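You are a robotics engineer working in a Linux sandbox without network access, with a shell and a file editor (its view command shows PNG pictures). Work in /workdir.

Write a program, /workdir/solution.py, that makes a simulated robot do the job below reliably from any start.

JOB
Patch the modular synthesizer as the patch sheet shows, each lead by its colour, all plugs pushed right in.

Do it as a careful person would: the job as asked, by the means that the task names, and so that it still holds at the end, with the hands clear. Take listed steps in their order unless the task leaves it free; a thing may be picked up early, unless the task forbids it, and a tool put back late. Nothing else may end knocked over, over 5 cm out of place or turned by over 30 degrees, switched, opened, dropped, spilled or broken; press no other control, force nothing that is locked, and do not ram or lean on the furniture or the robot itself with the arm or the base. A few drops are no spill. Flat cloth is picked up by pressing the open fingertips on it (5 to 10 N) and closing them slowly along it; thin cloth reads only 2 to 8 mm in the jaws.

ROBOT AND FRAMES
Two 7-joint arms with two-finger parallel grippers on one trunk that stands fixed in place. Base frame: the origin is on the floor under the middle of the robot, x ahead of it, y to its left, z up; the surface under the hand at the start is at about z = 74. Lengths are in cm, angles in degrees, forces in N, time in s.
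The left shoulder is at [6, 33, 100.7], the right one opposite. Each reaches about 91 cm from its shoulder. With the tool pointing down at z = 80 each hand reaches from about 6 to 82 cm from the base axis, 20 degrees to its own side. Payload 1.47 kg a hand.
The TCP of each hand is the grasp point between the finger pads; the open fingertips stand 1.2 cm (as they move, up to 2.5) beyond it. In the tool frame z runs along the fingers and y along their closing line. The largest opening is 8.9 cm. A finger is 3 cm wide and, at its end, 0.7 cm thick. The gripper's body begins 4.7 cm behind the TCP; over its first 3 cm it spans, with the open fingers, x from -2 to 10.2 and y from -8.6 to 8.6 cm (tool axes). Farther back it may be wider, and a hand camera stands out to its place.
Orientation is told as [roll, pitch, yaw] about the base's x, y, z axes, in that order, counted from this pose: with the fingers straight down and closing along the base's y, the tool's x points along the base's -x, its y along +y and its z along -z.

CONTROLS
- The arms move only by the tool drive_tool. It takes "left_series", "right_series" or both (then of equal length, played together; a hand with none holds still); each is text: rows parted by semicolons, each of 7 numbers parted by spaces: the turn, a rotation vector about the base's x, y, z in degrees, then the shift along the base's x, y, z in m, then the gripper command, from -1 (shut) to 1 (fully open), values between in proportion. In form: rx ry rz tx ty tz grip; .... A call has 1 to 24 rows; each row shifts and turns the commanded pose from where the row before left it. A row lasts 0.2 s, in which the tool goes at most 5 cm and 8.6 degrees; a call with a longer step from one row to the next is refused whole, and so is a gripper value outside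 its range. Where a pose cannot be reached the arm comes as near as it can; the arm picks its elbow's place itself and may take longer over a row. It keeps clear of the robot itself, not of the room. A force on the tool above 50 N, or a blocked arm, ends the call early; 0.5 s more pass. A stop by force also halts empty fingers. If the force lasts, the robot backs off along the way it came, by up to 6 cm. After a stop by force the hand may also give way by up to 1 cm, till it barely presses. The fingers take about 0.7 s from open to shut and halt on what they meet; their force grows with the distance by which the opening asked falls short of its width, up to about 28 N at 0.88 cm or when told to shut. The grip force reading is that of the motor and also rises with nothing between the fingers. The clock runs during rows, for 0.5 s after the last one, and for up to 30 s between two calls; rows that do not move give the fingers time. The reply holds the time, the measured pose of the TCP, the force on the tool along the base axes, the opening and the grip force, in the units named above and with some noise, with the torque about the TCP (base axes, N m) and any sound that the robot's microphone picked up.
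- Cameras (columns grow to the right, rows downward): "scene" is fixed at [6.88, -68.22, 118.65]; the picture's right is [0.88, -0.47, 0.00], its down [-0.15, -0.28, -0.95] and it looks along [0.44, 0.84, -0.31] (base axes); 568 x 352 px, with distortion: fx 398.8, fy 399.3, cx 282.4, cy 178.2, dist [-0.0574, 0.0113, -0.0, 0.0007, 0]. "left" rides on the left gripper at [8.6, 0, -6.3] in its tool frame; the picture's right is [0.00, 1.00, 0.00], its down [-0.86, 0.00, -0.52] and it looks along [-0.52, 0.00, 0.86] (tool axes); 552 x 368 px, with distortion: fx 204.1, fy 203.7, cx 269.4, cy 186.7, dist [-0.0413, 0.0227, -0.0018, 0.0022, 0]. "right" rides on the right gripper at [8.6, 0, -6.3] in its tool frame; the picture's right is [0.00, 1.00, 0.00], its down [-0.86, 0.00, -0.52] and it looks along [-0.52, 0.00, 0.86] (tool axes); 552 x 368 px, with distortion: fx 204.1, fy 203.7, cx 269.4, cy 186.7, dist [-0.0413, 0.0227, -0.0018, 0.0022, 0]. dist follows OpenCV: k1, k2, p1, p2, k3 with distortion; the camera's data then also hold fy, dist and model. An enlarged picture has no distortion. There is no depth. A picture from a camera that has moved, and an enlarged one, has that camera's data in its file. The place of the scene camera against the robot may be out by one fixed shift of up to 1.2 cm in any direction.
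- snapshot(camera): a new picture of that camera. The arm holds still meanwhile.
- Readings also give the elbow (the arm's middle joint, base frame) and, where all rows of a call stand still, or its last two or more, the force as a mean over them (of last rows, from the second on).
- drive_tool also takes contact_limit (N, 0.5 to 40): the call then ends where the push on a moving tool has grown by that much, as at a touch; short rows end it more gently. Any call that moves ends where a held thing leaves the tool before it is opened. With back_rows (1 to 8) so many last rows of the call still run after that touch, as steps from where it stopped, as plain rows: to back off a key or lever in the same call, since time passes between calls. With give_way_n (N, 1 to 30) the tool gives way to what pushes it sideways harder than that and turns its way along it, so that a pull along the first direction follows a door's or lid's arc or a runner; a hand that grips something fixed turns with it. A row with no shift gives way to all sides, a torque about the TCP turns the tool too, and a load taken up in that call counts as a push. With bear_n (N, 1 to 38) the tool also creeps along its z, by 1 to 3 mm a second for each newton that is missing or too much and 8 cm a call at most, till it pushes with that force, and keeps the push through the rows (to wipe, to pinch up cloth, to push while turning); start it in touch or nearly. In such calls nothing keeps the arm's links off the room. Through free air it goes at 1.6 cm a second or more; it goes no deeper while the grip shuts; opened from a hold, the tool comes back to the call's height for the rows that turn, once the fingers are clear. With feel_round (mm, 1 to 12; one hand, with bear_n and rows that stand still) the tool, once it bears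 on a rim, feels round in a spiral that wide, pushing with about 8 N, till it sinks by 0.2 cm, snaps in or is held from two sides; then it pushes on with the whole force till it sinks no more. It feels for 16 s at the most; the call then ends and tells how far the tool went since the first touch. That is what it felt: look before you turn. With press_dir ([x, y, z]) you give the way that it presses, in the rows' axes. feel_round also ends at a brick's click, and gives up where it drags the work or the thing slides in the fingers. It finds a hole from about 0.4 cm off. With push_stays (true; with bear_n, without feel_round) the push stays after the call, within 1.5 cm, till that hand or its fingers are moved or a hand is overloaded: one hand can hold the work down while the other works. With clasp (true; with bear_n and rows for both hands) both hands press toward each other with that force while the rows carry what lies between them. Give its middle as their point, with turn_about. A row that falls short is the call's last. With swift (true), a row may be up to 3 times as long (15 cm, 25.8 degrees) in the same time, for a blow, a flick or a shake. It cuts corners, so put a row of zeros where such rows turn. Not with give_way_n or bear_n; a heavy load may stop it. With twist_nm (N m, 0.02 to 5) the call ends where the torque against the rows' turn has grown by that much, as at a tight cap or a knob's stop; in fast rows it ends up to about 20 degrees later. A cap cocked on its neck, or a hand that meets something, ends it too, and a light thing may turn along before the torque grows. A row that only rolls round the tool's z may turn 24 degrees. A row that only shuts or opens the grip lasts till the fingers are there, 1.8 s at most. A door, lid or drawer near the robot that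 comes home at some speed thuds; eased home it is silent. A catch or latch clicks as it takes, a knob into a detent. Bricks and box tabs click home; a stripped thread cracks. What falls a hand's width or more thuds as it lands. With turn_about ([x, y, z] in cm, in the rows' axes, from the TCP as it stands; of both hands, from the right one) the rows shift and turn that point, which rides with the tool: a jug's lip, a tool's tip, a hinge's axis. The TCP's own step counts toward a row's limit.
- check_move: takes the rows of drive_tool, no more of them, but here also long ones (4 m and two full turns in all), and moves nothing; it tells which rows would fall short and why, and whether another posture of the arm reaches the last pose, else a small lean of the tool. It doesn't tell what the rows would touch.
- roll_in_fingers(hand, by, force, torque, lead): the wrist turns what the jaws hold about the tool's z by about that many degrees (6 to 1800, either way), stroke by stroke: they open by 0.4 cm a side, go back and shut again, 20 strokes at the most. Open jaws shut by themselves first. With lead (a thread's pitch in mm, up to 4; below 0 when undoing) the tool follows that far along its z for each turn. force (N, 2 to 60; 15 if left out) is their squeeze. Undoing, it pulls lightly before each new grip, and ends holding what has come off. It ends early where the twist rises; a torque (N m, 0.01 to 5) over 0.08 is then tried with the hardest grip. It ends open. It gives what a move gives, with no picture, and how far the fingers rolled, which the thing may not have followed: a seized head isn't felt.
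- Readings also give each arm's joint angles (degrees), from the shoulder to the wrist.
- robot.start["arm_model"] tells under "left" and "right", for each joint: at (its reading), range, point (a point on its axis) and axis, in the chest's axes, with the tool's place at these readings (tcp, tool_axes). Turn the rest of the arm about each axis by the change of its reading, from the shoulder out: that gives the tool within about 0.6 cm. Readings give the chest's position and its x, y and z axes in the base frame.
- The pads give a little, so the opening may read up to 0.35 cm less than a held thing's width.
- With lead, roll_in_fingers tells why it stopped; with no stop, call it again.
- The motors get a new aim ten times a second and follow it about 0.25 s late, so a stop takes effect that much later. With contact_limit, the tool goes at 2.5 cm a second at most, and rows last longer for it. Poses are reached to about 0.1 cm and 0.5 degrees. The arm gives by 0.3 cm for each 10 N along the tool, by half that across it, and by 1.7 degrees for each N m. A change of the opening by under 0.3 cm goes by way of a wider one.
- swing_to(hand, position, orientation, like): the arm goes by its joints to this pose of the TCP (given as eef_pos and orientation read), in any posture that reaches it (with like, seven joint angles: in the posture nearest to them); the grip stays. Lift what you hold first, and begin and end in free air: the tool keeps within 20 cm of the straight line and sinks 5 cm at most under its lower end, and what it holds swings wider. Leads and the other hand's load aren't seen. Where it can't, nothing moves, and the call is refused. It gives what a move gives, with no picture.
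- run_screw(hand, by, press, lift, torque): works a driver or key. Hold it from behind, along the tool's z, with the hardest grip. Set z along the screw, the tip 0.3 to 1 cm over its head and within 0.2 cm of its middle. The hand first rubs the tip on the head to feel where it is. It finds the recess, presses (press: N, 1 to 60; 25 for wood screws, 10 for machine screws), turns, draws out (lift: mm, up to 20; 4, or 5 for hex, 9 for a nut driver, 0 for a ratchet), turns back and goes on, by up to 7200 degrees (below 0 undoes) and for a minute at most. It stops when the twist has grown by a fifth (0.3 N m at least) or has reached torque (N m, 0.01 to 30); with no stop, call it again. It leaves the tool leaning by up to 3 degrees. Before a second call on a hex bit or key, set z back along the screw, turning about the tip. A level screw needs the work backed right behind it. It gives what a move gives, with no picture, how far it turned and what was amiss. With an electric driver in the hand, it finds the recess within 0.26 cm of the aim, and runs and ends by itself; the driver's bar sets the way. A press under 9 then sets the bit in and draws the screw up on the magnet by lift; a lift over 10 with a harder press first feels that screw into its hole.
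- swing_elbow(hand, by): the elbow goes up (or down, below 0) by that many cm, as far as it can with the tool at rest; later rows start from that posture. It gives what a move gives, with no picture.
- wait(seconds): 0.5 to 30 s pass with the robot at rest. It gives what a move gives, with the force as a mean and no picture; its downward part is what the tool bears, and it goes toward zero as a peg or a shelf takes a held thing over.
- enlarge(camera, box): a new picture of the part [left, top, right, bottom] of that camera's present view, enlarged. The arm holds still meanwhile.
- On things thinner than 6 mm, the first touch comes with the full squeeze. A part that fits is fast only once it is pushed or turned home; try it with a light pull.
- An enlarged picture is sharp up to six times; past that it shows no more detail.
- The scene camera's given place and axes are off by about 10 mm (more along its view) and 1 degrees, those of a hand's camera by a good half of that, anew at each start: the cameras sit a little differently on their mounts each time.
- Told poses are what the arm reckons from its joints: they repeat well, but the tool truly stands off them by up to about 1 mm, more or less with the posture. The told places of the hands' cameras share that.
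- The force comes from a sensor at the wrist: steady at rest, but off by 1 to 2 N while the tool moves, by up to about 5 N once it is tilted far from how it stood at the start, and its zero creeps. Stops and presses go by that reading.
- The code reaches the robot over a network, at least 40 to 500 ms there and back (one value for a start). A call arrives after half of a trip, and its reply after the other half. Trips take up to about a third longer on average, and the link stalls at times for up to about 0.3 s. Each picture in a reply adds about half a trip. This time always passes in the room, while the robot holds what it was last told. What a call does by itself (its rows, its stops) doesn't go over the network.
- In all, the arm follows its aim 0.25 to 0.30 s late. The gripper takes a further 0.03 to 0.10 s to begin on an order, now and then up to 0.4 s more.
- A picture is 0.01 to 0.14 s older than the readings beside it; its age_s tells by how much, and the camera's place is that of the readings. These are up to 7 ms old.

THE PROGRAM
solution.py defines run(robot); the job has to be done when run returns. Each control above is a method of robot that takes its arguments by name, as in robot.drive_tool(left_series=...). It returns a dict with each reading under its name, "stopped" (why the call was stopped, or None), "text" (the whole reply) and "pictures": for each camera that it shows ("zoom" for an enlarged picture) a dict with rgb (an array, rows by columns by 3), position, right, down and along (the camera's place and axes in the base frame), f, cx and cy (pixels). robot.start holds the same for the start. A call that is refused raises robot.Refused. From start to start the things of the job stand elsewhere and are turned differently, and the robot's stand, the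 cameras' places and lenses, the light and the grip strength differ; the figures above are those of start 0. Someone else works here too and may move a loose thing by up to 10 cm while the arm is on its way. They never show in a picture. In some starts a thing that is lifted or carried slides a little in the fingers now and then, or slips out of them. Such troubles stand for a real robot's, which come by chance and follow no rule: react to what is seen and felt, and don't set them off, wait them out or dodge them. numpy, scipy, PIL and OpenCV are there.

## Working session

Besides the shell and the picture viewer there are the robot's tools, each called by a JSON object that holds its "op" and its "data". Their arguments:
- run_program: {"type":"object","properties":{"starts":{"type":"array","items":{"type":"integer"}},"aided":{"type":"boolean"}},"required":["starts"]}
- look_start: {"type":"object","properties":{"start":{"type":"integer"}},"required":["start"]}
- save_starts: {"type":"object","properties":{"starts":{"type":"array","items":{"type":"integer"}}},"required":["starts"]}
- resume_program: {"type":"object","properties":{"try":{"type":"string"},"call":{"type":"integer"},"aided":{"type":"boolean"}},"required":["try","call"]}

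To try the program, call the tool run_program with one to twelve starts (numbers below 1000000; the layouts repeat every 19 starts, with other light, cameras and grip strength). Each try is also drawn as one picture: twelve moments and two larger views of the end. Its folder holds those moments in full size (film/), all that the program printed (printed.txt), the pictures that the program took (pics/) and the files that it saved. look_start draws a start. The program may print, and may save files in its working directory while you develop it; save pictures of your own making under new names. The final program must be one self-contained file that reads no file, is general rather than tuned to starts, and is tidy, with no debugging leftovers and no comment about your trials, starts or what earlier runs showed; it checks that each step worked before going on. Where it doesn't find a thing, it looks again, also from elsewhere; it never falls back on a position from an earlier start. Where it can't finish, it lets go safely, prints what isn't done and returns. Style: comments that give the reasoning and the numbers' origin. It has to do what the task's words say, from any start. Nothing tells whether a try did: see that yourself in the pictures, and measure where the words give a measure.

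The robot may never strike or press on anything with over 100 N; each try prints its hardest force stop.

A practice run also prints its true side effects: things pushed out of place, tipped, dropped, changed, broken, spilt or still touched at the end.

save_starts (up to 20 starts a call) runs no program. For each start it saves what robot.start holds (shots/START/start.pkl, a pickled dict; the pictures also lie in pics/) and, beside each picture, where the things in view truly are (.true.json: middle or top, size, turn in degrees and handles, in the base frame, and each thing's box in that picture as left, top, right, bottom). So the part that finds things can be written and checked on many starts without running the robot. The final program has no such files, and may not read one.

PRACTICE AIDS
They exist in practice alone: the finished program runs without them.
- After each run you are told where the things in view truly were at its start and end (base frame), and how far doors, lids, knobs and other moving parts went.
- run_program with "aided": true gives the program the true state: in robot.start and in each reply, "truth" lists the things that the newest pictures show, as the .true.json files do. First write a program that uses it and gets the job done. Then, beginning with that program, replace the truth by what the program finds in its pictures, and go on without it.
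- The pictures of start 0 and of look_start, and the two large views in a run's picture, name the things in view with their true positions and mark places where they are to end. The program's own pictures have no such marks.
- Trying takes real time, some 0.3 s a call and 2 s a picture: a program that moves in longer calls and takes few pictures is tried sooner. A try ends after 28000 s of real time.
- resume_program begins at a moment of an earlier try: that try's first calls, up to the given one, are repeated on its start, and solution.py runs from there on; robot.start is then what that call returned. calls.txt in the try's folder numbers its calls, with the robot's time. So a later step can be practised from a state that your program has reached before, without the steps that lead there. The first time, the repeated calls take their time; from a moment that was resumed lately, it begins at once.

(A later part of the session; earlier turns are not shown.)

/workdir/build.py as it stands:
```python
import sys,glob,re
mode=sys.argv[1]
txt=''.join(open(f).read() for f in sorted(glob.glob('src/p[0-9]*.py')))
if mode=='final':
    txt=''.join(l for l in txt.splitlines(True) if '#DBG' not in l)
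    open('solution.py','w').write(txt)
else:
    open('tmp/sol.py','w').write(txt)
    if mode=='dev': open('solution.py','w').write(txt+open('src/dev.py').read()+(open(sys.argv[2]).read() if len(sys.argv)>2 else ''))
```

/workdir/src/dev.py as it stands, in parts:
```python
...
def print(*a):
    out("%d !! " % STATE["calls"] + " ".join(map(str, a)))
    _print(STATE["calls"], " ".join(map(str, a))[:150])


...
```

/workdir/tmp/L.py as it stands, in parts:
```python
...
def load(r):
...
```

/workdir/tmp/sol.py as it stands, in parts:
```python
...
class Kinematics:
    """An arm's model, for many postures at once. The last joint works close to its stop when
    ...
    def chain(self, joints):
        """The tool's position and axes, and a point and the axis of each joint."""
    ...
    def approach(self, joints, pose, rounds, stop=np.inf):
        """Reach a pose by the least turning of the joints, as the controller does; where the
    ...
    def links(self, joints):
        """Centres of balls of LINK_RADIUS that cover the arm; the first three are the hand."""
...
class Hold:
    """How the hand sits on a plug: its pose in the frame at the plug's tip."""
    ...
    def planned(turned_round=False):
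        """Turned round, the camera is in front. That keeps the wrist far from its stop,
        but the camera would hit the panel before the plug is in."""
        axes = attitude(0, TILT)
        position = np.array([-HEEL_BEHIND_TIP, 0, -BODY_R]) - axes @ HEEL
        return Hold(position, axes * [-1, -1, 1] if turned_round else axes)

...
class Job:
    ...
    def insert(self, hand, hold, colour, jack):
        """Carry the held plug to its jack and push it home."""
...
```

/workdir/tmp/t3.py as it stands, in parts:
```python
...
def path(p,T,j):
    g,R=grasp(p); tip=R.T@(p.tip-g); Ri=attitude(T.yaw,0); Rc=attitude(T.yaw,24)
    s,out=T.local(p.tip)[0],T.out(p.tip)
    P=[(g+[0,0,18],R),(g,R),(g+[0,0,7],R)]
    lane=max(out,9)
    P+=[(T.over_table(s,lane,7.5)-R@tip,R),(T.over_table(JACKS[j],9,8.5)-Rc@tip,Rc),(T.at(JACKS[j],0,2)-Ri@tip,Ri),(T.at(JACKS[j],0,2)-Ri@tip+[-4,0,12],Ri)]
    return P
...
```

View /workdir/tmp/m.png

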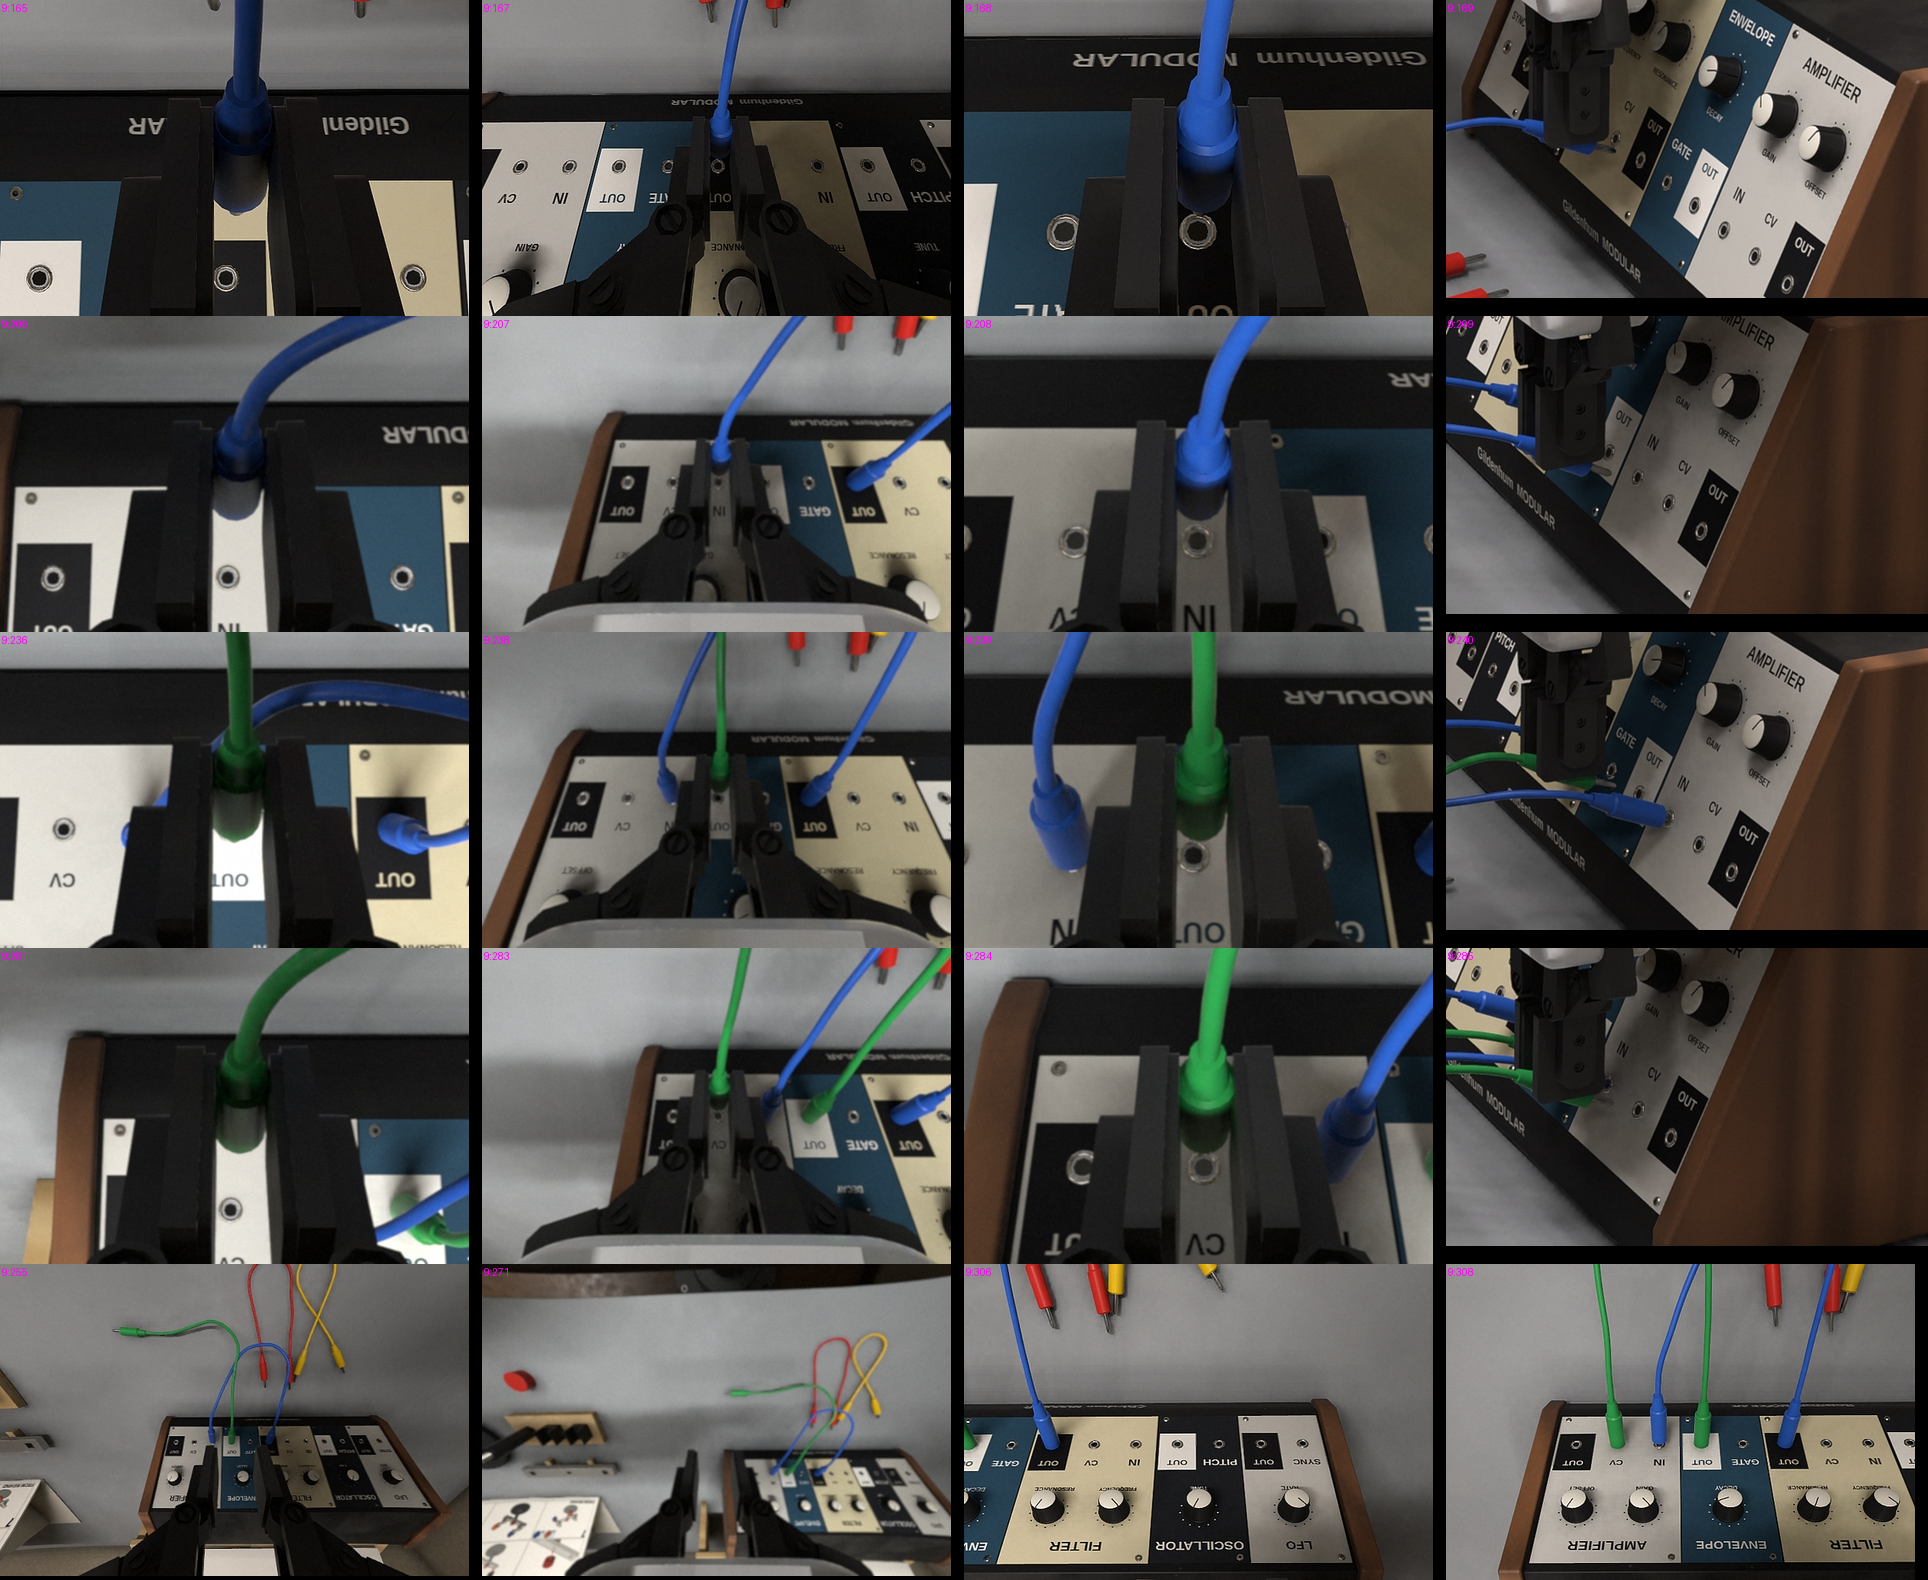

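```bash
cd /workdir
cat > tmp/t4.py <<'E'
import sys,time,pickle; sys.path.insert(0,'tmp')
from sol import *; from truth import things; from t1 import true_panel
np.set_printoptions(precision=0,suppress=True,linewidth=170)
d=pickle.load(open('shots/0/start.pkl','rb')); K=Kinematics(d,'left')
def manifold(pose,q0):
    q,_=K.approach(np.array([q0],float),pose,40); out=[]
    for sg in(-1,1):
        x=q.copy(); prev=None; seg=[]
        for k in range(14):
            p,ax,pv,hg=K.chain(x); J=np.concatenate([np.cross(hg,p[:,None]-pv),30*hg],2)[0]
            U,S,V=np.linalg.svd(J.T); n=V[-1]
            n=n*(sg*np.sign(n[np.abs(n).argmax()]) if prev is None else np.sign(n@prev)); prev=n
            seg.append((x[0].copy(),pv[0,3],pv[0,5],S[-1],K.links(x)[0][:,1].max()+5.5)); 
            for _ in range(2): x,_=K.approach(x+12*n,pose,4)
        out=seg[::-1] if sg<0 else out+seg[1:]
    for q,e,w,s,ym in out[::2]: print('  ',q,'elbow',e,'wrist',w,f'sv {s:.1f} ymax {ym:.0f}')
H=Hold.planned()
for name,pose in (('pick 50,27,-25',H.pose(np.array([53,26,74.5]),-25)),('pick 44,22,0',H.pose(np.array([47,22,74.5]),0)),('jack 55,10',H.pose(np.array([55,10,80.1]),0,24))):
    print(name); manifold(pose,[10,0,0,120,0,50,-170])
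E
python3 build.py lib; python3 tmp/t4.py
```

```text
pick 50,27,-25
   [  98.  140.  -87.  151.  147.  119. -233.] elbow [ 9. 14. 78.] wrist [34. 28. 98.] sv 7.6 ymax 37
   [  96.  109.  -88.  148.  125.   98. -251.] elbow [ 8.  5. 91.] wrist [35. 26. 98.] sv 11.3 ymax 37
   [  93.   75.  -84.  145.  111.   70. -264.] elbow [ 10.   4. 108.] wrist [37. 25. 99.] sv 13.8 ymax 37
   [  85.   43.  -74.  144.  101.   41. -272.] elbow [ 13.  13. 121.] wrist [ 37.  25. 100.] sv 9.6 ymax 37
   [  64.   21.  -51.  143.   94.   19. -276.] elbow [ 16.  23. 127.] wrist [ 38.  25. 100.] sv 5.6 ymax 37
   [  32.   14.  -18.  142.   89.    8. -277.] elbow [ 17.  28. 128.] wrist [ 38.  25. 100.] sv 3.6 ymax 40
   [  -1.   14.   16.  143.   84.    1. -275.] elbow [ 18.  32. 128.] wrist [ 38.  25. 100.] sv 2.2 ymax 44
   [ -27.   17.   42.  146.   67.   -6. -262.] elbow [ 19.  35. 128.] wrist [36. 25. 99.] sv 1.8 ymax 47
   [ -35.   17.   45.  151.   33.   -8. -233.] elbow [ 18.  37. 128.] wrist [34. 28. 98.] sv 4.0 ymax 49
   [ -35.   16.   37.  153.   -3.   -8. -203.] elbow [ 18.  38. 128.] wrist [33. 32. 97.] sv 4.3 ymax 49
   [ -33.   17.   28.  151.  -39.   -8. -173.] elbow [ 18.  38. 127.] wrist [35. 36. 96.] sv 2.8 ymax 50
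   [ -39.   20.   29.  145.  -72.   -5. -144.] elbow [ 19.  40. 127.] wrist [37. 38. 97.] sv 1.5 ymax 52
   [ -63.   30.   54.  142.  -89.    8. -134.] elbow [ 18.  46. 125.] wrist [38. 39. 97.] sv 3.5 ymax 58
   [ -81.   55.   74.  143.  -98.   33. -137.] elbow [ 15.  57. 116.] wrist [38. 39. 97.] sv 8.4 ymax 66
pick 44,22,0
   [  83.   19.  -47.  148. -252.   -1.  112.] elbow [ 11.  20. 127.] wrist [30. 15. 98.] sv 2.3 ymax 31
   [  64.   17.  -31.  141. -229.   -7.   84.] elbow [ 14.  23. 127.] wrist [ 34.  14. 100.] sv 2.4 ymax 34
   [  57.   17.  -31.  136. -199.   -8.   48.] elbow [ 15.  24. 127.] wrist [ 38.  16. 101.] sv 3.7 ymax 35
   [  56.   17.  -38.  136. -169.   -8.   11.] elbow [ 16.  24. 128.] wrist [ 40.  21. 102.] sv 4.1 ymax 36
   [  56.   16.  -45.  140. -139.   -7.  -25.] elbow [ 15.  26. 128.] wrist [ 39.  25. 102.] sv 2.8 ymax 37
   [  48.   12.  -40.  146. -113.   -4.  -56.] elbow [ 15.  28. 129.] wrist [ 37.  28. 101.] sv 1.4 ymax 40
   [  17.    8.  -10.  149. -105.    2.  -68.] elbow [ 15.  31. 129.] wrist [ 36.  29. 101.] sv 2.3 ymax 43
   [ -16.    8.   24.  150. -103.    6.  -72.] elbow [ 15.  33. 129.] wrist [ 35.  29. 100.] sv 3.2 ymax 45
   [ -49.   14.   57.  151. -102.   13.  -76.] elbow [ 16.  37. 128.] wrist [ 35.  29. 100.] sv 4.6 ymax 49
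   [ -71.   35.   79.  153. -103.   34.  -84.] elbow [ 17.  48. 124.] wrist [ 34.  30. 100.] sv 7.7 ymax 59
   [ -78.   68.   85.  155. -110.   64.  -94.] elbow [ 17.  59. 111.] wrist [33. 30. 99.] sv 12.2 ymax 67
   [ -81.  102.   85.  158. -122.   93. -106.] elbow [16. 60. 94.] wrist [31. 29. 99.] sv 10.3 ymax 67
   [ -87.  133.   79.  161. -141.  115. -124.] elbow [12. 53. 80.] wrist [29. 28. 98.] sv 7.4 ymax 63
   [-102.  155.   60.  163. -165.  126. -144.] elbow [ 8. 44. 73.] wrist [27. 26. 97.] sv 6.2 ymax 55
jack 55,10
   [  61.  134. -146.  113.  135.  145. -184.] elbow [20. 13. 84.] wrist [ 45.   9. 109.] sv 13.5 ymax 24
   [  79.  117. -123.  110.  110.  128. -196.] elbow [15.  7. 90.] wrist [ 45.   8. 109.] sv 13.7 ymax 16
   [  90.   92. -103.  109.   88.  103. -199.] elbow [ 11.   4. 101.] wrist [ 45.   7. 109.] sv 13.8 ymax 16
   [  92.   64.  -85.  110.   67.   77. -195.] elbow [ 10.   6. 113.] wrist [ 45.   8. 109.] sv 12.5 ymax 16
   [  84.   38.  -66.  113.   42.   57. -182.] elbow [ 13.  14. 122.] wrist [ 45.  10. 109.] sv 10.8 ymax 24
   [  63.   23.  -39.  115.   20.   48. -167.] elbow [ 16.  21. 126.] wrist [ 45.  12. 109.] sv 10.9 ymax 32
   [  34.   19.   -8.  116.    3.   46. -156.] elbow [ 18.  26. 127.] wrist [ 45.  13. 109.] sv 12.2 ymax 37
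   [   3.   20.   24.  116.  -11.   47. -146.] elbow [ 20.  30. 127.] wrist [ 46.  14. 109.] sv 11.6 ymax 41
   [ -23.   30.   54.  114.  -31.   52. -132.] elbow [ 23.  36. 125.] wrist [ 47.  16. 109.] sv 10.5 ymax 47
   [ -37.   51.   76.  112.  -55.   66. -118.] elbow [ 28.  43. 118.] wrist [ 49.  17. 109.] sv 11.6 ymax 52
   [ -39.   79.   94.  110.  -78.   90. -109.] elbow [ 31.  47. 107.] wrist [ 50.  17. 109.] sv 13.4 ymax 53
   [ -33.  106.  113.  109.  -99.  116. -109.] elbow [33. 44. 94.] wrist [ 50.  17. 109.] sv 13.9 ymax 53
   [ -18.  127.  135.  111. -122.  138. -117.] elbow [31. 37. 86.] wrist [ 49.  17. 109.] sv 13.5 ymax 48
   [   3.  138.  158.  114. -149.  150. -133.] elbow [29. 30. 82.] wrist [ 47.  16. 109.] sv 13.9 ymax 41
```

```bash
cd /workdir && cat build.py && wc -l src/* && cat src/p1_geometry.py
```

```text
import sys,glob,re
mode=sys.argv[1]
txt=''.join(open(f).read() for f in sorted(glob.glob('src/p[0-9]*.py')))
if mode=='final':
    txt=''.join(l for l in txt.splitlines(True) if '#DBG' not in l)
    open('solution.py','w').write(txt)
else:
    open('tmp/sol.py','w').write(txt)
    if mode=='dev': open('solution.py','w').write(txt+open('src/dev.py').read()+(open(sys.argv[2]).read() if len(sys.argv)>2 else ''))
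   86 src/dev.py
  128 src/p1_geometry.py
  160 src/p2_boards.py
   68 src/p3_sheet.py
  118 src/p4_plugs.py
  229 src/p5_arm.py
   89 src/p6_holds.py
  346 src/p7_job.py
 1224 total
"""Patch the modular synthesizer as its patch sheet shows.

Lengths are in cm, angles in degrees, forces in N; positions are in the base frame.
"""
import cv2
import numpy as np
from scipy.ndimage import gaussian_filter1d, map_coordinates
from scipy.optimize import least_squares
from scipy.spatial.transform import Rotation

TABLE = 74.0            # from the job's description; every grasp also feels for it
UP = np.array([0.0, 0.0, 1.0])

# The synthesizer, as measured in calibrated pictures. Panel coordinates are
# (s, u, n): to the viewer's right, up the slope, out of the panel; their origin
# is the middle of the row of jacks.
TILT = 24.0             # the panel leans back by this, so the jacks point this far down
JACK_Z = TABLE + 6.11
JACKS = (np.arange(12) - 5.5) * 3.0
PANEL_BOTTOM, PANEL_TOP = -3.03, 9.82
LABEL_HALF, LABEL_BOTTOM, LABEL_TOP = 1.3, -1.15, 2.45     # the patch round each OUT jack
MODULES = ((-18, -12, (200, 200, 200)), (-12, -6, (35, 35, 40)), (-6, 3, (215, 205, 160)),
           (3, 9, (40, 85, 110)), (9, 18, (205, 205, 205)))  # from, to, colour
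CASE_HALF, CASE_FRONT, CASE_BACK, CASE_TOP = 19.8, 2.3, 14.5, TABLE + 16.2
KNOB_U, KNOB_RADIUS, KNOB_HEIGHT = 6.0, 1.0, 1.6

# A plug, as distances behind the tip of its pin, and its radii.
PIN, SHOULDER, TAIL = 1.4, 4.2, 5.25
BODY_R, NECK_R, TAIL_R, CABLE_R = 0.535, 0.39, 0.29, 0.18

# The hand, in its tool frame.
CAMERA = np.array([8.6, 0.0, -6.3])
HEEL = np.array([1.5, 0.0, 2.49])     # the nearly shut fingertips' corner on the camera's side
FULL_OPENING = 8.89

COLOURS = ("yellow", "red", "blue", "green")


def unit(v):
    return v / np.linalg.norm(v, axis=-1, keepdims=True)


def turn(vector):
    """Rotation matrix of a rotation vector in degrees."""
    return cv2.Rodrigues(np.radians(np.asarray(vector, float)))[0]


def turn_between(a, b):
    """Rotation vector in degrees that takes the orientation a to b."""
    return Rotation.from_matrix(b @ a.T).as_rotvec(degrees=True)


def direction(yaw, dip=0.0):
    """Unit vector with that heading, pointing `dip` below the horizontal."""
    yaw, dip = np.broadcast_arrays(np.radians(yaw), np.radians(dip))
    return np.stack([np.cos(yaw) * np.cos(dip), np.sin(yaw) * np.cos(dip), -np.sin(dip)], -1)


def heading(v):
    return np.degrees(np.arctan2(v[1], v[0]))


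def wrapped(angle):
    return (angle + 180) % 360 - 180


FINGERS_DOWN = np.diag([-1.0, 1.0, -1.0])


def attitude(yaw, lean):
    """Tool axes with the fingertips swung forward by `lean`, the camera behind them."""
    return turn([0, 0, yaw]) @ turn([0, -lean, 0]) @ FINGERS_DOWN


class Board:
    """An upright plane that leans back: the panel or the sheet."""

    def __init__(self, origin, yaw, tilt, roll=0.0):
        self.origin, self.yaw, self.tilt = np.array(origin, float), yaw, tilt
        self.ahead = direction(yaw)
        normal, right = -direction(yaw, tilt), direction(yaw - 90)
        self.axes = np.array([right, np.cross(normal, right), normal]) @ turn(normal * roll).T
        self.right, self.normal = self.axes[0], self.axes[2]

    def at(self, s, u=0.0, n=0.0):
        return self.origin + np.stack(np.broadcast_arrays(s, u, n), -1) @ self.axes

    def local(self, points):
        return (points - self.origin) @ self.axes.T

    def over_table(self, s, out, height=0.0):
        """The point `out` in front of the origin and `height` over the table."""
        return np.r_[(self.origin + s * self.right - out * self.ahead)[:2], TABLE + height]

    def out(self, points):
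        return (self.origin - points) @ self.ahead


class View:
    """A picture and its camera's pose. `mount` corrects the told pose: a shift and a
    rotation vector, both in the camera's own axes."""

    def __init__(self, picture, mount=np.zeros(6)):
        self.picture, self.rgb, self.f = picture, picture["rgb"], picture["f"]
        told = np.array([picture["right"], picture["down"], picture["along"]], float)
        self.eye = np.asarray(picture["position"], float) + mount[:3] @ told
        self.axes = turn(mount[3:]) @ told

    def project(self, points):
        p, q = self.picture, (points - self.eye) @ self.axes.T
        depth = np.maximum(q[..., 2], 1e-3)
        x, y = q[..., 0] / depth, q[..., 1] / depth
        if "dist" in p:
            k1, k2, p1, p2, k3 = p["dist"]
            r2 = np.minimum(x * x + y * y, 4.0)     # the model only holds inside the picture
            radial = 1 + r2 * (k1 + r2 * (k2 + r2 * k3))
            x, y = (x * radial + 2 * p1 * x * y + p2 * (r2 + 2 * x * x),
                    y * radial + p1 * (r2 + 2 * y * y) + 2 * p2 * x * y)
        return np.stack([p["f"] * x + p["cx"], p.get("fy", p["f"]) * y + p["cy"]], -1)

    def inside(self, pixels):
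        rows, columns = self.rgb.shape[:2]
        return ((pixels >= 0) & (pixels <= [columns - 1, rows - 1])).all(-1)

    def resample(self, image, grid):
        """The image as it falls on a 2-D grid of points; zero outside the picture."""
        pixels = np.clip(self.project(grid), -9, 9999).astype(np.float32)
        return cv2.remap(image, pixels[..., 0], pixels[..., 1], cv2.INTER_LINEAR)
```

```bash
cd /workdir && cat src/p5_arm.py src/p6_holds.py
```

```text
# ---------------------------------------------------------------------------- arms

# Corners of the hand with nearly shut fingers, in its tool frame: fingertips, linkage,
# body, the box on its back, and the camera.
HAND_CORNERS = np.array([(x, side * y, z) for side in (-1, 1) for x, y, z in (
    (1.5, 1.9, 2.5), (-1.5, 1.9, 2.5), (1.9, 5.9, -4.0), (-1.9, 5.9, -4.0), (-2.6, 4.0, -4.7),
    (-3.75, 5.2, -7.7), (3.75, 5.2, -7.7), (-6.3, 3.0, -8.7), (-6.3, 3.0, -13.2),
    (10.2, 2.5, -4.7), (10.2, 2.5, -9.0))])
LINK_RADIUS = 5.5
ELBOW_RANGE, LEAST_WRIST_BEND = (35.0, 168.0), 15.0     # beyond these the arm is nearly singular
ROLL_STOP = 173.0       # the last joint's stop is at 175
AMPLE = 4.0             # a margin of so many cm needs no improving; 2 degrees count as 1 cm


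class Room:
    """What the arms must keep off: the table, the synthesizer, the sheet and the left wall."""

    def __init__(self, panel, wall):
        self.panel, self.wall = panel, wall

    def clearance(self, points):
        s, u, n = np.moveaxis(self.panel.local(points), -1, 0)
        out, z, beside = self.panel.out(points), points[..., 2], np.abs(s) - CASE_HALF
        case = np.max([beside, n - 0.3, out - CASE_FRONT, z - CASE_TOP], 0)
        knobs = np.max([beside, n - KNOB_HEIGHT, np.abs(u - KNOB_U) - KNOB_RADIUS], 0)
        # The riser stands right behind the case, and may stick out on either side.
        sheet = np.maximum(np.abs(s) - 34, out + 11 + np.tan(np.radians(SHEET_TILT))
                           * np.maximum(z - CASE_TOP, 0))
        return np.min([case, knobs, sheet, self.wall - points[..., 1]], 0)

    def hand_clearance(self, poses):
        """The least gap of the hand along a path; only its fingertips may reach the table."""
        corners = np.array([position + HAND_CORNERS @ axes.T for position, axes in poses])
        return min(self.clearance(corners).min(), corners[:, HAND_CORNERS[:, 2] < 0, 2].min() - TABLE)


def in_steps(poses, length=3.0, angle=8.0):
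    """The straight path through the poses (position, axes), cut into short steps."""
    steps = [poses[0]]
    for (a, a_axes), (b, b_axes) in zip(poses, poses[1:]):
        rotation = turn_between(a_axes, b_axes)
        count = int(max(np.linalg.norm(b - a) / length, np.linalg.norm(rotation) / angle)) + 1
        steps += [(a + (b - a) * k / count, turn(rotation * k / count) @ a_axes) for k in range(1, count + 1)]
    return steps


class Kinematics:
    """An arm's model, for many postures at once. The last joint works close to its stop when
    the camera trails the fingers, and at the stop the controller swings the elbow out by
    itself. So each task starts from a posture that is known to carry through all of it."""

    def __init__(self, start, side):
        self.model = {key: np.array(value, float) for key, value in start["arm_model"][side].items()}
        self.chest, self.chest_axes = np.array(start["chest position"]), np.array(start["chest axes"]).T

    def chain(self, joints):
        """The tool's position and axes, and a point and the axis of each joint."""
        model, count = self.model, len(joints)
        axes, shift = np.tile(self.chest_axes, (count, 1, 1)), np.tile(self.chest, (count, 1))
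        pivots, hinges = [], []
        for k, angles in enumerate((joints - model["at"]).T):
            pivots.append(axes @ model["point"][k] + shift)
            hinges.append(axes @ unit(model["axis"][k]))
            rotation = Rotation.from_rotvec(hinges[k] * angles[:, None], degrees=True)
            axes, shift = rotation.as_matrix() @ axes, rotation.apply(shift - pivots[k]) + pivots[k]
        return (axes @ model["tcp"] + shift, axes @ model["tool_axes"].T,
                np.stack(pivots, 1), np.stack(hinges, 1))

    def approach(self, joints, pose, rounds, stop=np.inf):
        """Reach a pose by the least turning of the joints, as the controller does; where the
        last joint is at `stop`, the others make up for it. Returns the joints and the miss."""
        def turning(jacobian):
            normal = jacobian.transpose(0, 2, 1) @ jacobian + 0.3 * np.eye(6)
            return np.degrees(jacobian @ np.linalg.solve(normal, error[..., None]))[..., 0]

        for _ in range(rounds):
            position, axes, pivots, hinges = self.chain(joints)
            error = np.c_[pose[0] - position,
                          30 * Rotation.from_matrix(pose[1] @ axes.transpose(0, 2, 1)).as_rotvec()]
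            jacobian = np.concatenate([np.cross(hinges, position[:, None] - pivots), 30 * hinges], 2)
            jacobian[np.abs(joints[:, 6] + turning(jacobian)[:, 6]) > stop, 6] = 0
            step = turning(jacobian)
            joints = joints + step / np.maximum(np.abs(step).max(1, keepdims=True) / 20, 1)
        return joints, np.linalg.norm(error, axis=1)

    def postures(self, joints, pose):
        """Postures for a pose, from the present one and from others with the elbow elsewhere."""
        azimuth = heading(pose[0] - self.model["point"][0]) * np.sign(self.model["axis"][0][2])
        a, b, c = np.random.default_rng(0).uniform(-1, 1, (3, 60))
        seeds = np.c_[azimuth + 90 * a, 40 * b, 70 * c - 70 * a, 0 * a + 95, 0 * a, 0 * a + 80, 0 * a]
        seeds[:, 6] = joints[6]
        found, left = self.approach(np.r_[[joints], seeds], pose, 24)
        found = wrapped(found[left < 0.1])
        return found[np.abs(found[:, 6]) < ROLL_STOP]

    def links(self, joints):
        """Centres of balls of LINK_RADIUS that cover the arm; the first three are the hand."""
        position, axes, pivots, hinges = self.chain(joints)
        elbow, wrist, flange = pivots[:, 3], pivots[:, 5], pivots[:, 6]
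        balls = [position + axes @ point for point in ([0, 0, -2.0], [0, 0, -8.0], [6, 0, -7.0])]
        balls += [flange, (elbow + 2 * wrist) / 3]
        for side in (-1, 1):
            balls += [elbow + side * 6.5 * hinges[:, 3], wrist + side * 3 * hinges[:, 5],
                      (2 * elbow + wrist) / 3 + side * 4.5 * hinges[:, 3]]
        return np.stack(balls, 1)

    def margins(self, joints, room, other, with_hand=False):
        """How far each posture is from a joint's stop, the room and the other arm's balls."""
        low, high = self.model["range"].T
        angles = np.c_[(joints - low)[:, :6], (high - joints)[:, :6], joints[:, 3] - ELBOW_RANGE[0],
                       ELBOW_RANGE[1] - joints[:, 3], joints[:, 5] - LEAST_WRIST_BEND]
        balls = self.links(joints)
        apart = np.linalg.norm(balls[:, :, None] - other, axis=-1).min((1, 2)) - 2 * LINK_RADIUS - 3
        balls = balls[:, 0 if with_hand else 3:]
        # 7 cm over the table, the links pass over whatever else lies on it.
        gaps = np.minimum(room.clearance(balls), balls[..., 2] - TABLE - 7).min(1) - LINK_RADIUS
        return np.min([angles.min(1) / 2, gaps, apart, np.full(len(joints), AMPLE)], 0)

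    def follow(self, joints, poses, room, other):
        """The least margin of each posture while the tool runs through the poses."""
        least = np.full(len(joints), AMPLE)
        for pose in in_steps(poses):
            joints, miss = self.approach(joints, pose, 4, ROLL_STOP)
            least = np.minimum(least, np.where(miss < 0.3, self.margins(joints, room, other), -99))
        return least

    def plan(self, joints, poses, room, other):
        """The best posture in which to begin the poses: (margin, joints)."""
        found = self.postures(joints, poses[0])
        if not len(found):
            return -99.0, None
        least = self.follow(found, poses, room, other)
        # The swing into that posture must be clear too, or at least no worse than the present.
        excuse = 1 + max(1 - self.margins(joints[None], room, other, True)[0], 0)
        for share in np.linspace(0.1, 0.9, 9):
            between = joints + share * (found - joints)
            least = np.minimum(least, self.margins(between, room, other, True) + excuse)
        best = np.argmax(least - np.abs(found - joints).max(1) / 200)
        return least[best], found[best]


class Trouble(Exception):
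    """A step did not work. The job lets go, looks again and tries anew."""


class Hand:
    """One arm's readings and motions."""

    def __init__(self, robot, side, readings):
        self.robot, self.side, self.readings = robot, side, readings
        self.outward = 1 if side == "left" else -1
        self.model = Kinematics(robot.start, side)
        self.mount, self.calibrated, self.grip = np.zeros(6), False, 1.0
        self.first_picture, self.first_pose = robot.start["pictures"][side], self.pose

    def reading(self, name):
        return np.array(self.readings[f"{self.side}_{name}"], float)

    @property
    def pose(self):
        orientation = Rotation.from_euler("xyz", self.reading("orientation"), degrees=True)
        return self.reading("eef_pos"), orientation.as_matrix() @ FINGERS_DOWN

    @property
    def joints(self):
        return self.reading("joint angles")

    def call(self, control, **arguments):
        try:
            reply = getattr(self.robot, control)(**arguments)
        except self.robot.Refused as refusal:
            raise Trouble(f"{control} was refused: {refusal}") from refusal
        self.readings.update(reply)
        return reply

    def drive(self, rows, **options):
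        """Run rows of (turn, shift in cm). Returns whether a touch ended them."""
        for first in range(0, len(rows), 24):
            series = ";".join(" ".join(f"{v:.6f}" for v in (*rotation, *(shift / 100), self.grip))
                              for rotation, shift in rows[first:first + 24])
            stopped = self.call("drive_tool", **{f"{self.side}_series": series}, **options).get("stopped")
            if stopped and "contact_limit" in options and "as was asked" in stopped:
                return True
            if stopped:
                raise Trouble(stopped)
        return False

    def move(self, *poses, step=4.0, **options):
        """Go through the poses in straight lines, `step` cm a row."""
        steps = in_steps([self.pose, *poses], step, min(2.5 * step, 7.0) + 0.5)
        touched = self.drive([(turn_between(a[1], b[1]), b[0] - a[0]) for a, b in zip(steps, steps[1:])],
                             **options)
        if "contact_limit" not in options and np.linalg.norm(self.pose[0] - poses[-1][0]) > 1.5:
            raise Trouble("the arm fell short")
        return touched

    def shift(self, by, **options):
        position, axes = self.pose
        return self.move((position + by, axes), **options)

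    def open_to(self, opening):
        self.grip = 2 * opening / FULL_OPENING - 1
        self.drive([(np.zeros(3), np.zeros(3))])

    def swing(self, pose, joints):
        orientation = Rotation.from_matrix(pose[1] @ FINGERS_DOWN).as_euler("xyz", degrees=True)
        reply = self.call("swing_to", hand=self.side, position=pose[0].tolist(),
                          orientation=orientation.tolist(), like=joints.tolist())
        if reply.get("stopped"):
            raise Trouble(reply["stopped"])

    def look(self, point=None, zoom=1.0):
        """A view from this hand's camera, enlarged about the point if one is given."""
        if point is None:
            return View(self.call("snapshot", camera=self.side)["pictures"][self.side], self.mount)
        # Where the point would have been in the first picture, had it ridden with the hand.
        (position, axes), (first_position, first_axes) = self.pose, self.first_pose
        point = first_position + first_axes @ axes.T @ (point - position)
        box = zoom_box(View(self.first_picture, self.mount), point, zoom)
        return View(self.call("enlarge", camera=self.side, box=box)["pictures"]["zoom"], self.mount)


def zoom_box(view, point, zoom):
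    size = np.array(view.rgb.shape[1::-1], float)
    half = size / zoom / 2
    middle = np.clip(view.project(point), half, size - half)
    return np.r_[middle - half, middle + half].round().astype(int).tolist()


# ---------------------------------------------------------------------------- holds and routes

# The plug is pinched near the fingertips' rear corner with the hand leaning back by the
# panel's tilt. So the hand stands upright at the jack, clear of the knobs, and the camera
# sights along the plug. With the corner this far behind the tip, the pads cover the end of
# the plug's body and their front corner stays just short of the panel.
HEEL_BEHIND_TIP = 4.25
READY_OPENING = 2.5         # 0.7 to spare on each side of a plug
LOOSE_OPENING = 1.9         # lets go of a plug, and still fits between its neighbours
HOVER = 9.0                 # the close look at a plug is taken from over the cables
STAND_OFF = 1.5             # the pin's distance from its jack at the last look
SAFE_Z = CASE_TOP + 8.0     # a swing may sink by 5, and the fingertips reach 2.5 lower
LANE = 9.0                  # how far in front of the jacks a plug is carried along


def plug_frame(yaw, dip):
    return turn([0, 0, yaw]) @ turn([0, dip, 0])


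class Hold:
    """How the hand sits on a plug: its pose in the frame at the plug's tip."""

    def __init__(self, position, axes):
        self.position, self.axes = position, axes

    @staticmethod
    def planned(turned_round=False):
        """Turned round, the camera is in front. That keeps the wrist far from its stop,
        but the camera would hit the panel before the plug is in."""
        axes = attitude(0, TILT)
        position = np.array([-HEEL_BEHIND_TIP, 0, -BODY_R]) - axes @ HEEL
        return Hold(position, axes * [-1, -1, 1] if turned_round else axes)

    @staticmethod
    def measured(plug, pose):
        frame = plug_frame(plug.yaw, plug.dip)
        return Hold(frame.T @ (pose[0] - plug.tip), frame.T @ pose[1])

    def pose(self, tip, yaw, dip=0.0):
        """The tool's pose that puts the plug there."""
        frame = plug_frame(yaw, dip)
        return tip + frame @ self.position, frame @ self.axes

    def plug(self, pose):
        """Where the plug is when the tool has that pose."""
        frame = pose[1] @ self.axes.T
        axis = frame[:, 0]
        return Plug(pose[0] - frame @ self.position - MIDDLE * axis, heading(axis),
                    -np.degrees(np.arcsin(axis[2])))


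def raised(pose):
    return np.r_[pose[0][:2], max(pose[0][2], SAFE_Z)], pose[1]


def backed(pose, by):
    return pose[0] - by * pose[1][:, 2], pose[1]


def viewpoint(point, distance, yaw, lean, off_axis=18.0):
    """A pose whose camera has the point well clear of the fingers, which begin 39 degrees
    off the tool's axis."""
    axes = attitude(yaw, lean)
    sight = axes @ [-np.sin(np.radians(off_axis)), 0, np.cos(np.radians(off_axis))]
    return point - distance * sight - axes @ CAMERA, axes


def pick_route(panel, hold, plug):
    """A look from the side, a look from straight over the grasp, and the grasp."""
    grasp = hold.pose(plug.tip, plug.yaw, plug.dip)
    position, axes = backed(grasp, HOVER)
    aside = direction(plug.yaw + 90)
    aside *= 7 * np.sign(aside @ (panel.over_table(0, 14) - plug.middle) + 1e-6)   # toward free room
    return [(position + aside + 2 * UP, axes), (position, axes), grasp]


def carry_route(panel, hold, plug, s, yaw, height):
    """Up, back into the lane that clears the case, and along it to `s`."""
    start, out = panel.local(plug.tip)[0], panel.out(plug.tip)
    return [hold.pose(panel.over_table(start, out + 1.5, height), plug.yaw, plug.dip),
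            hold.pose(panel.over_table(start, max(out + 1.5, LANE), height), plug.yaw, plug.dip),
            hold.pose(panel.over_table(s, LANE, height), yaw)]


def at_jack(panel, hold, jack, n, offset=(0.0, 0.0)):
    """The pose with the plug lined up with a jack, its tip `n` in front of the panel."""
    return hold.pose(panel.at(JACKS[jack] + offset[0], offset[1], n), panel.yaw, TILT)
```

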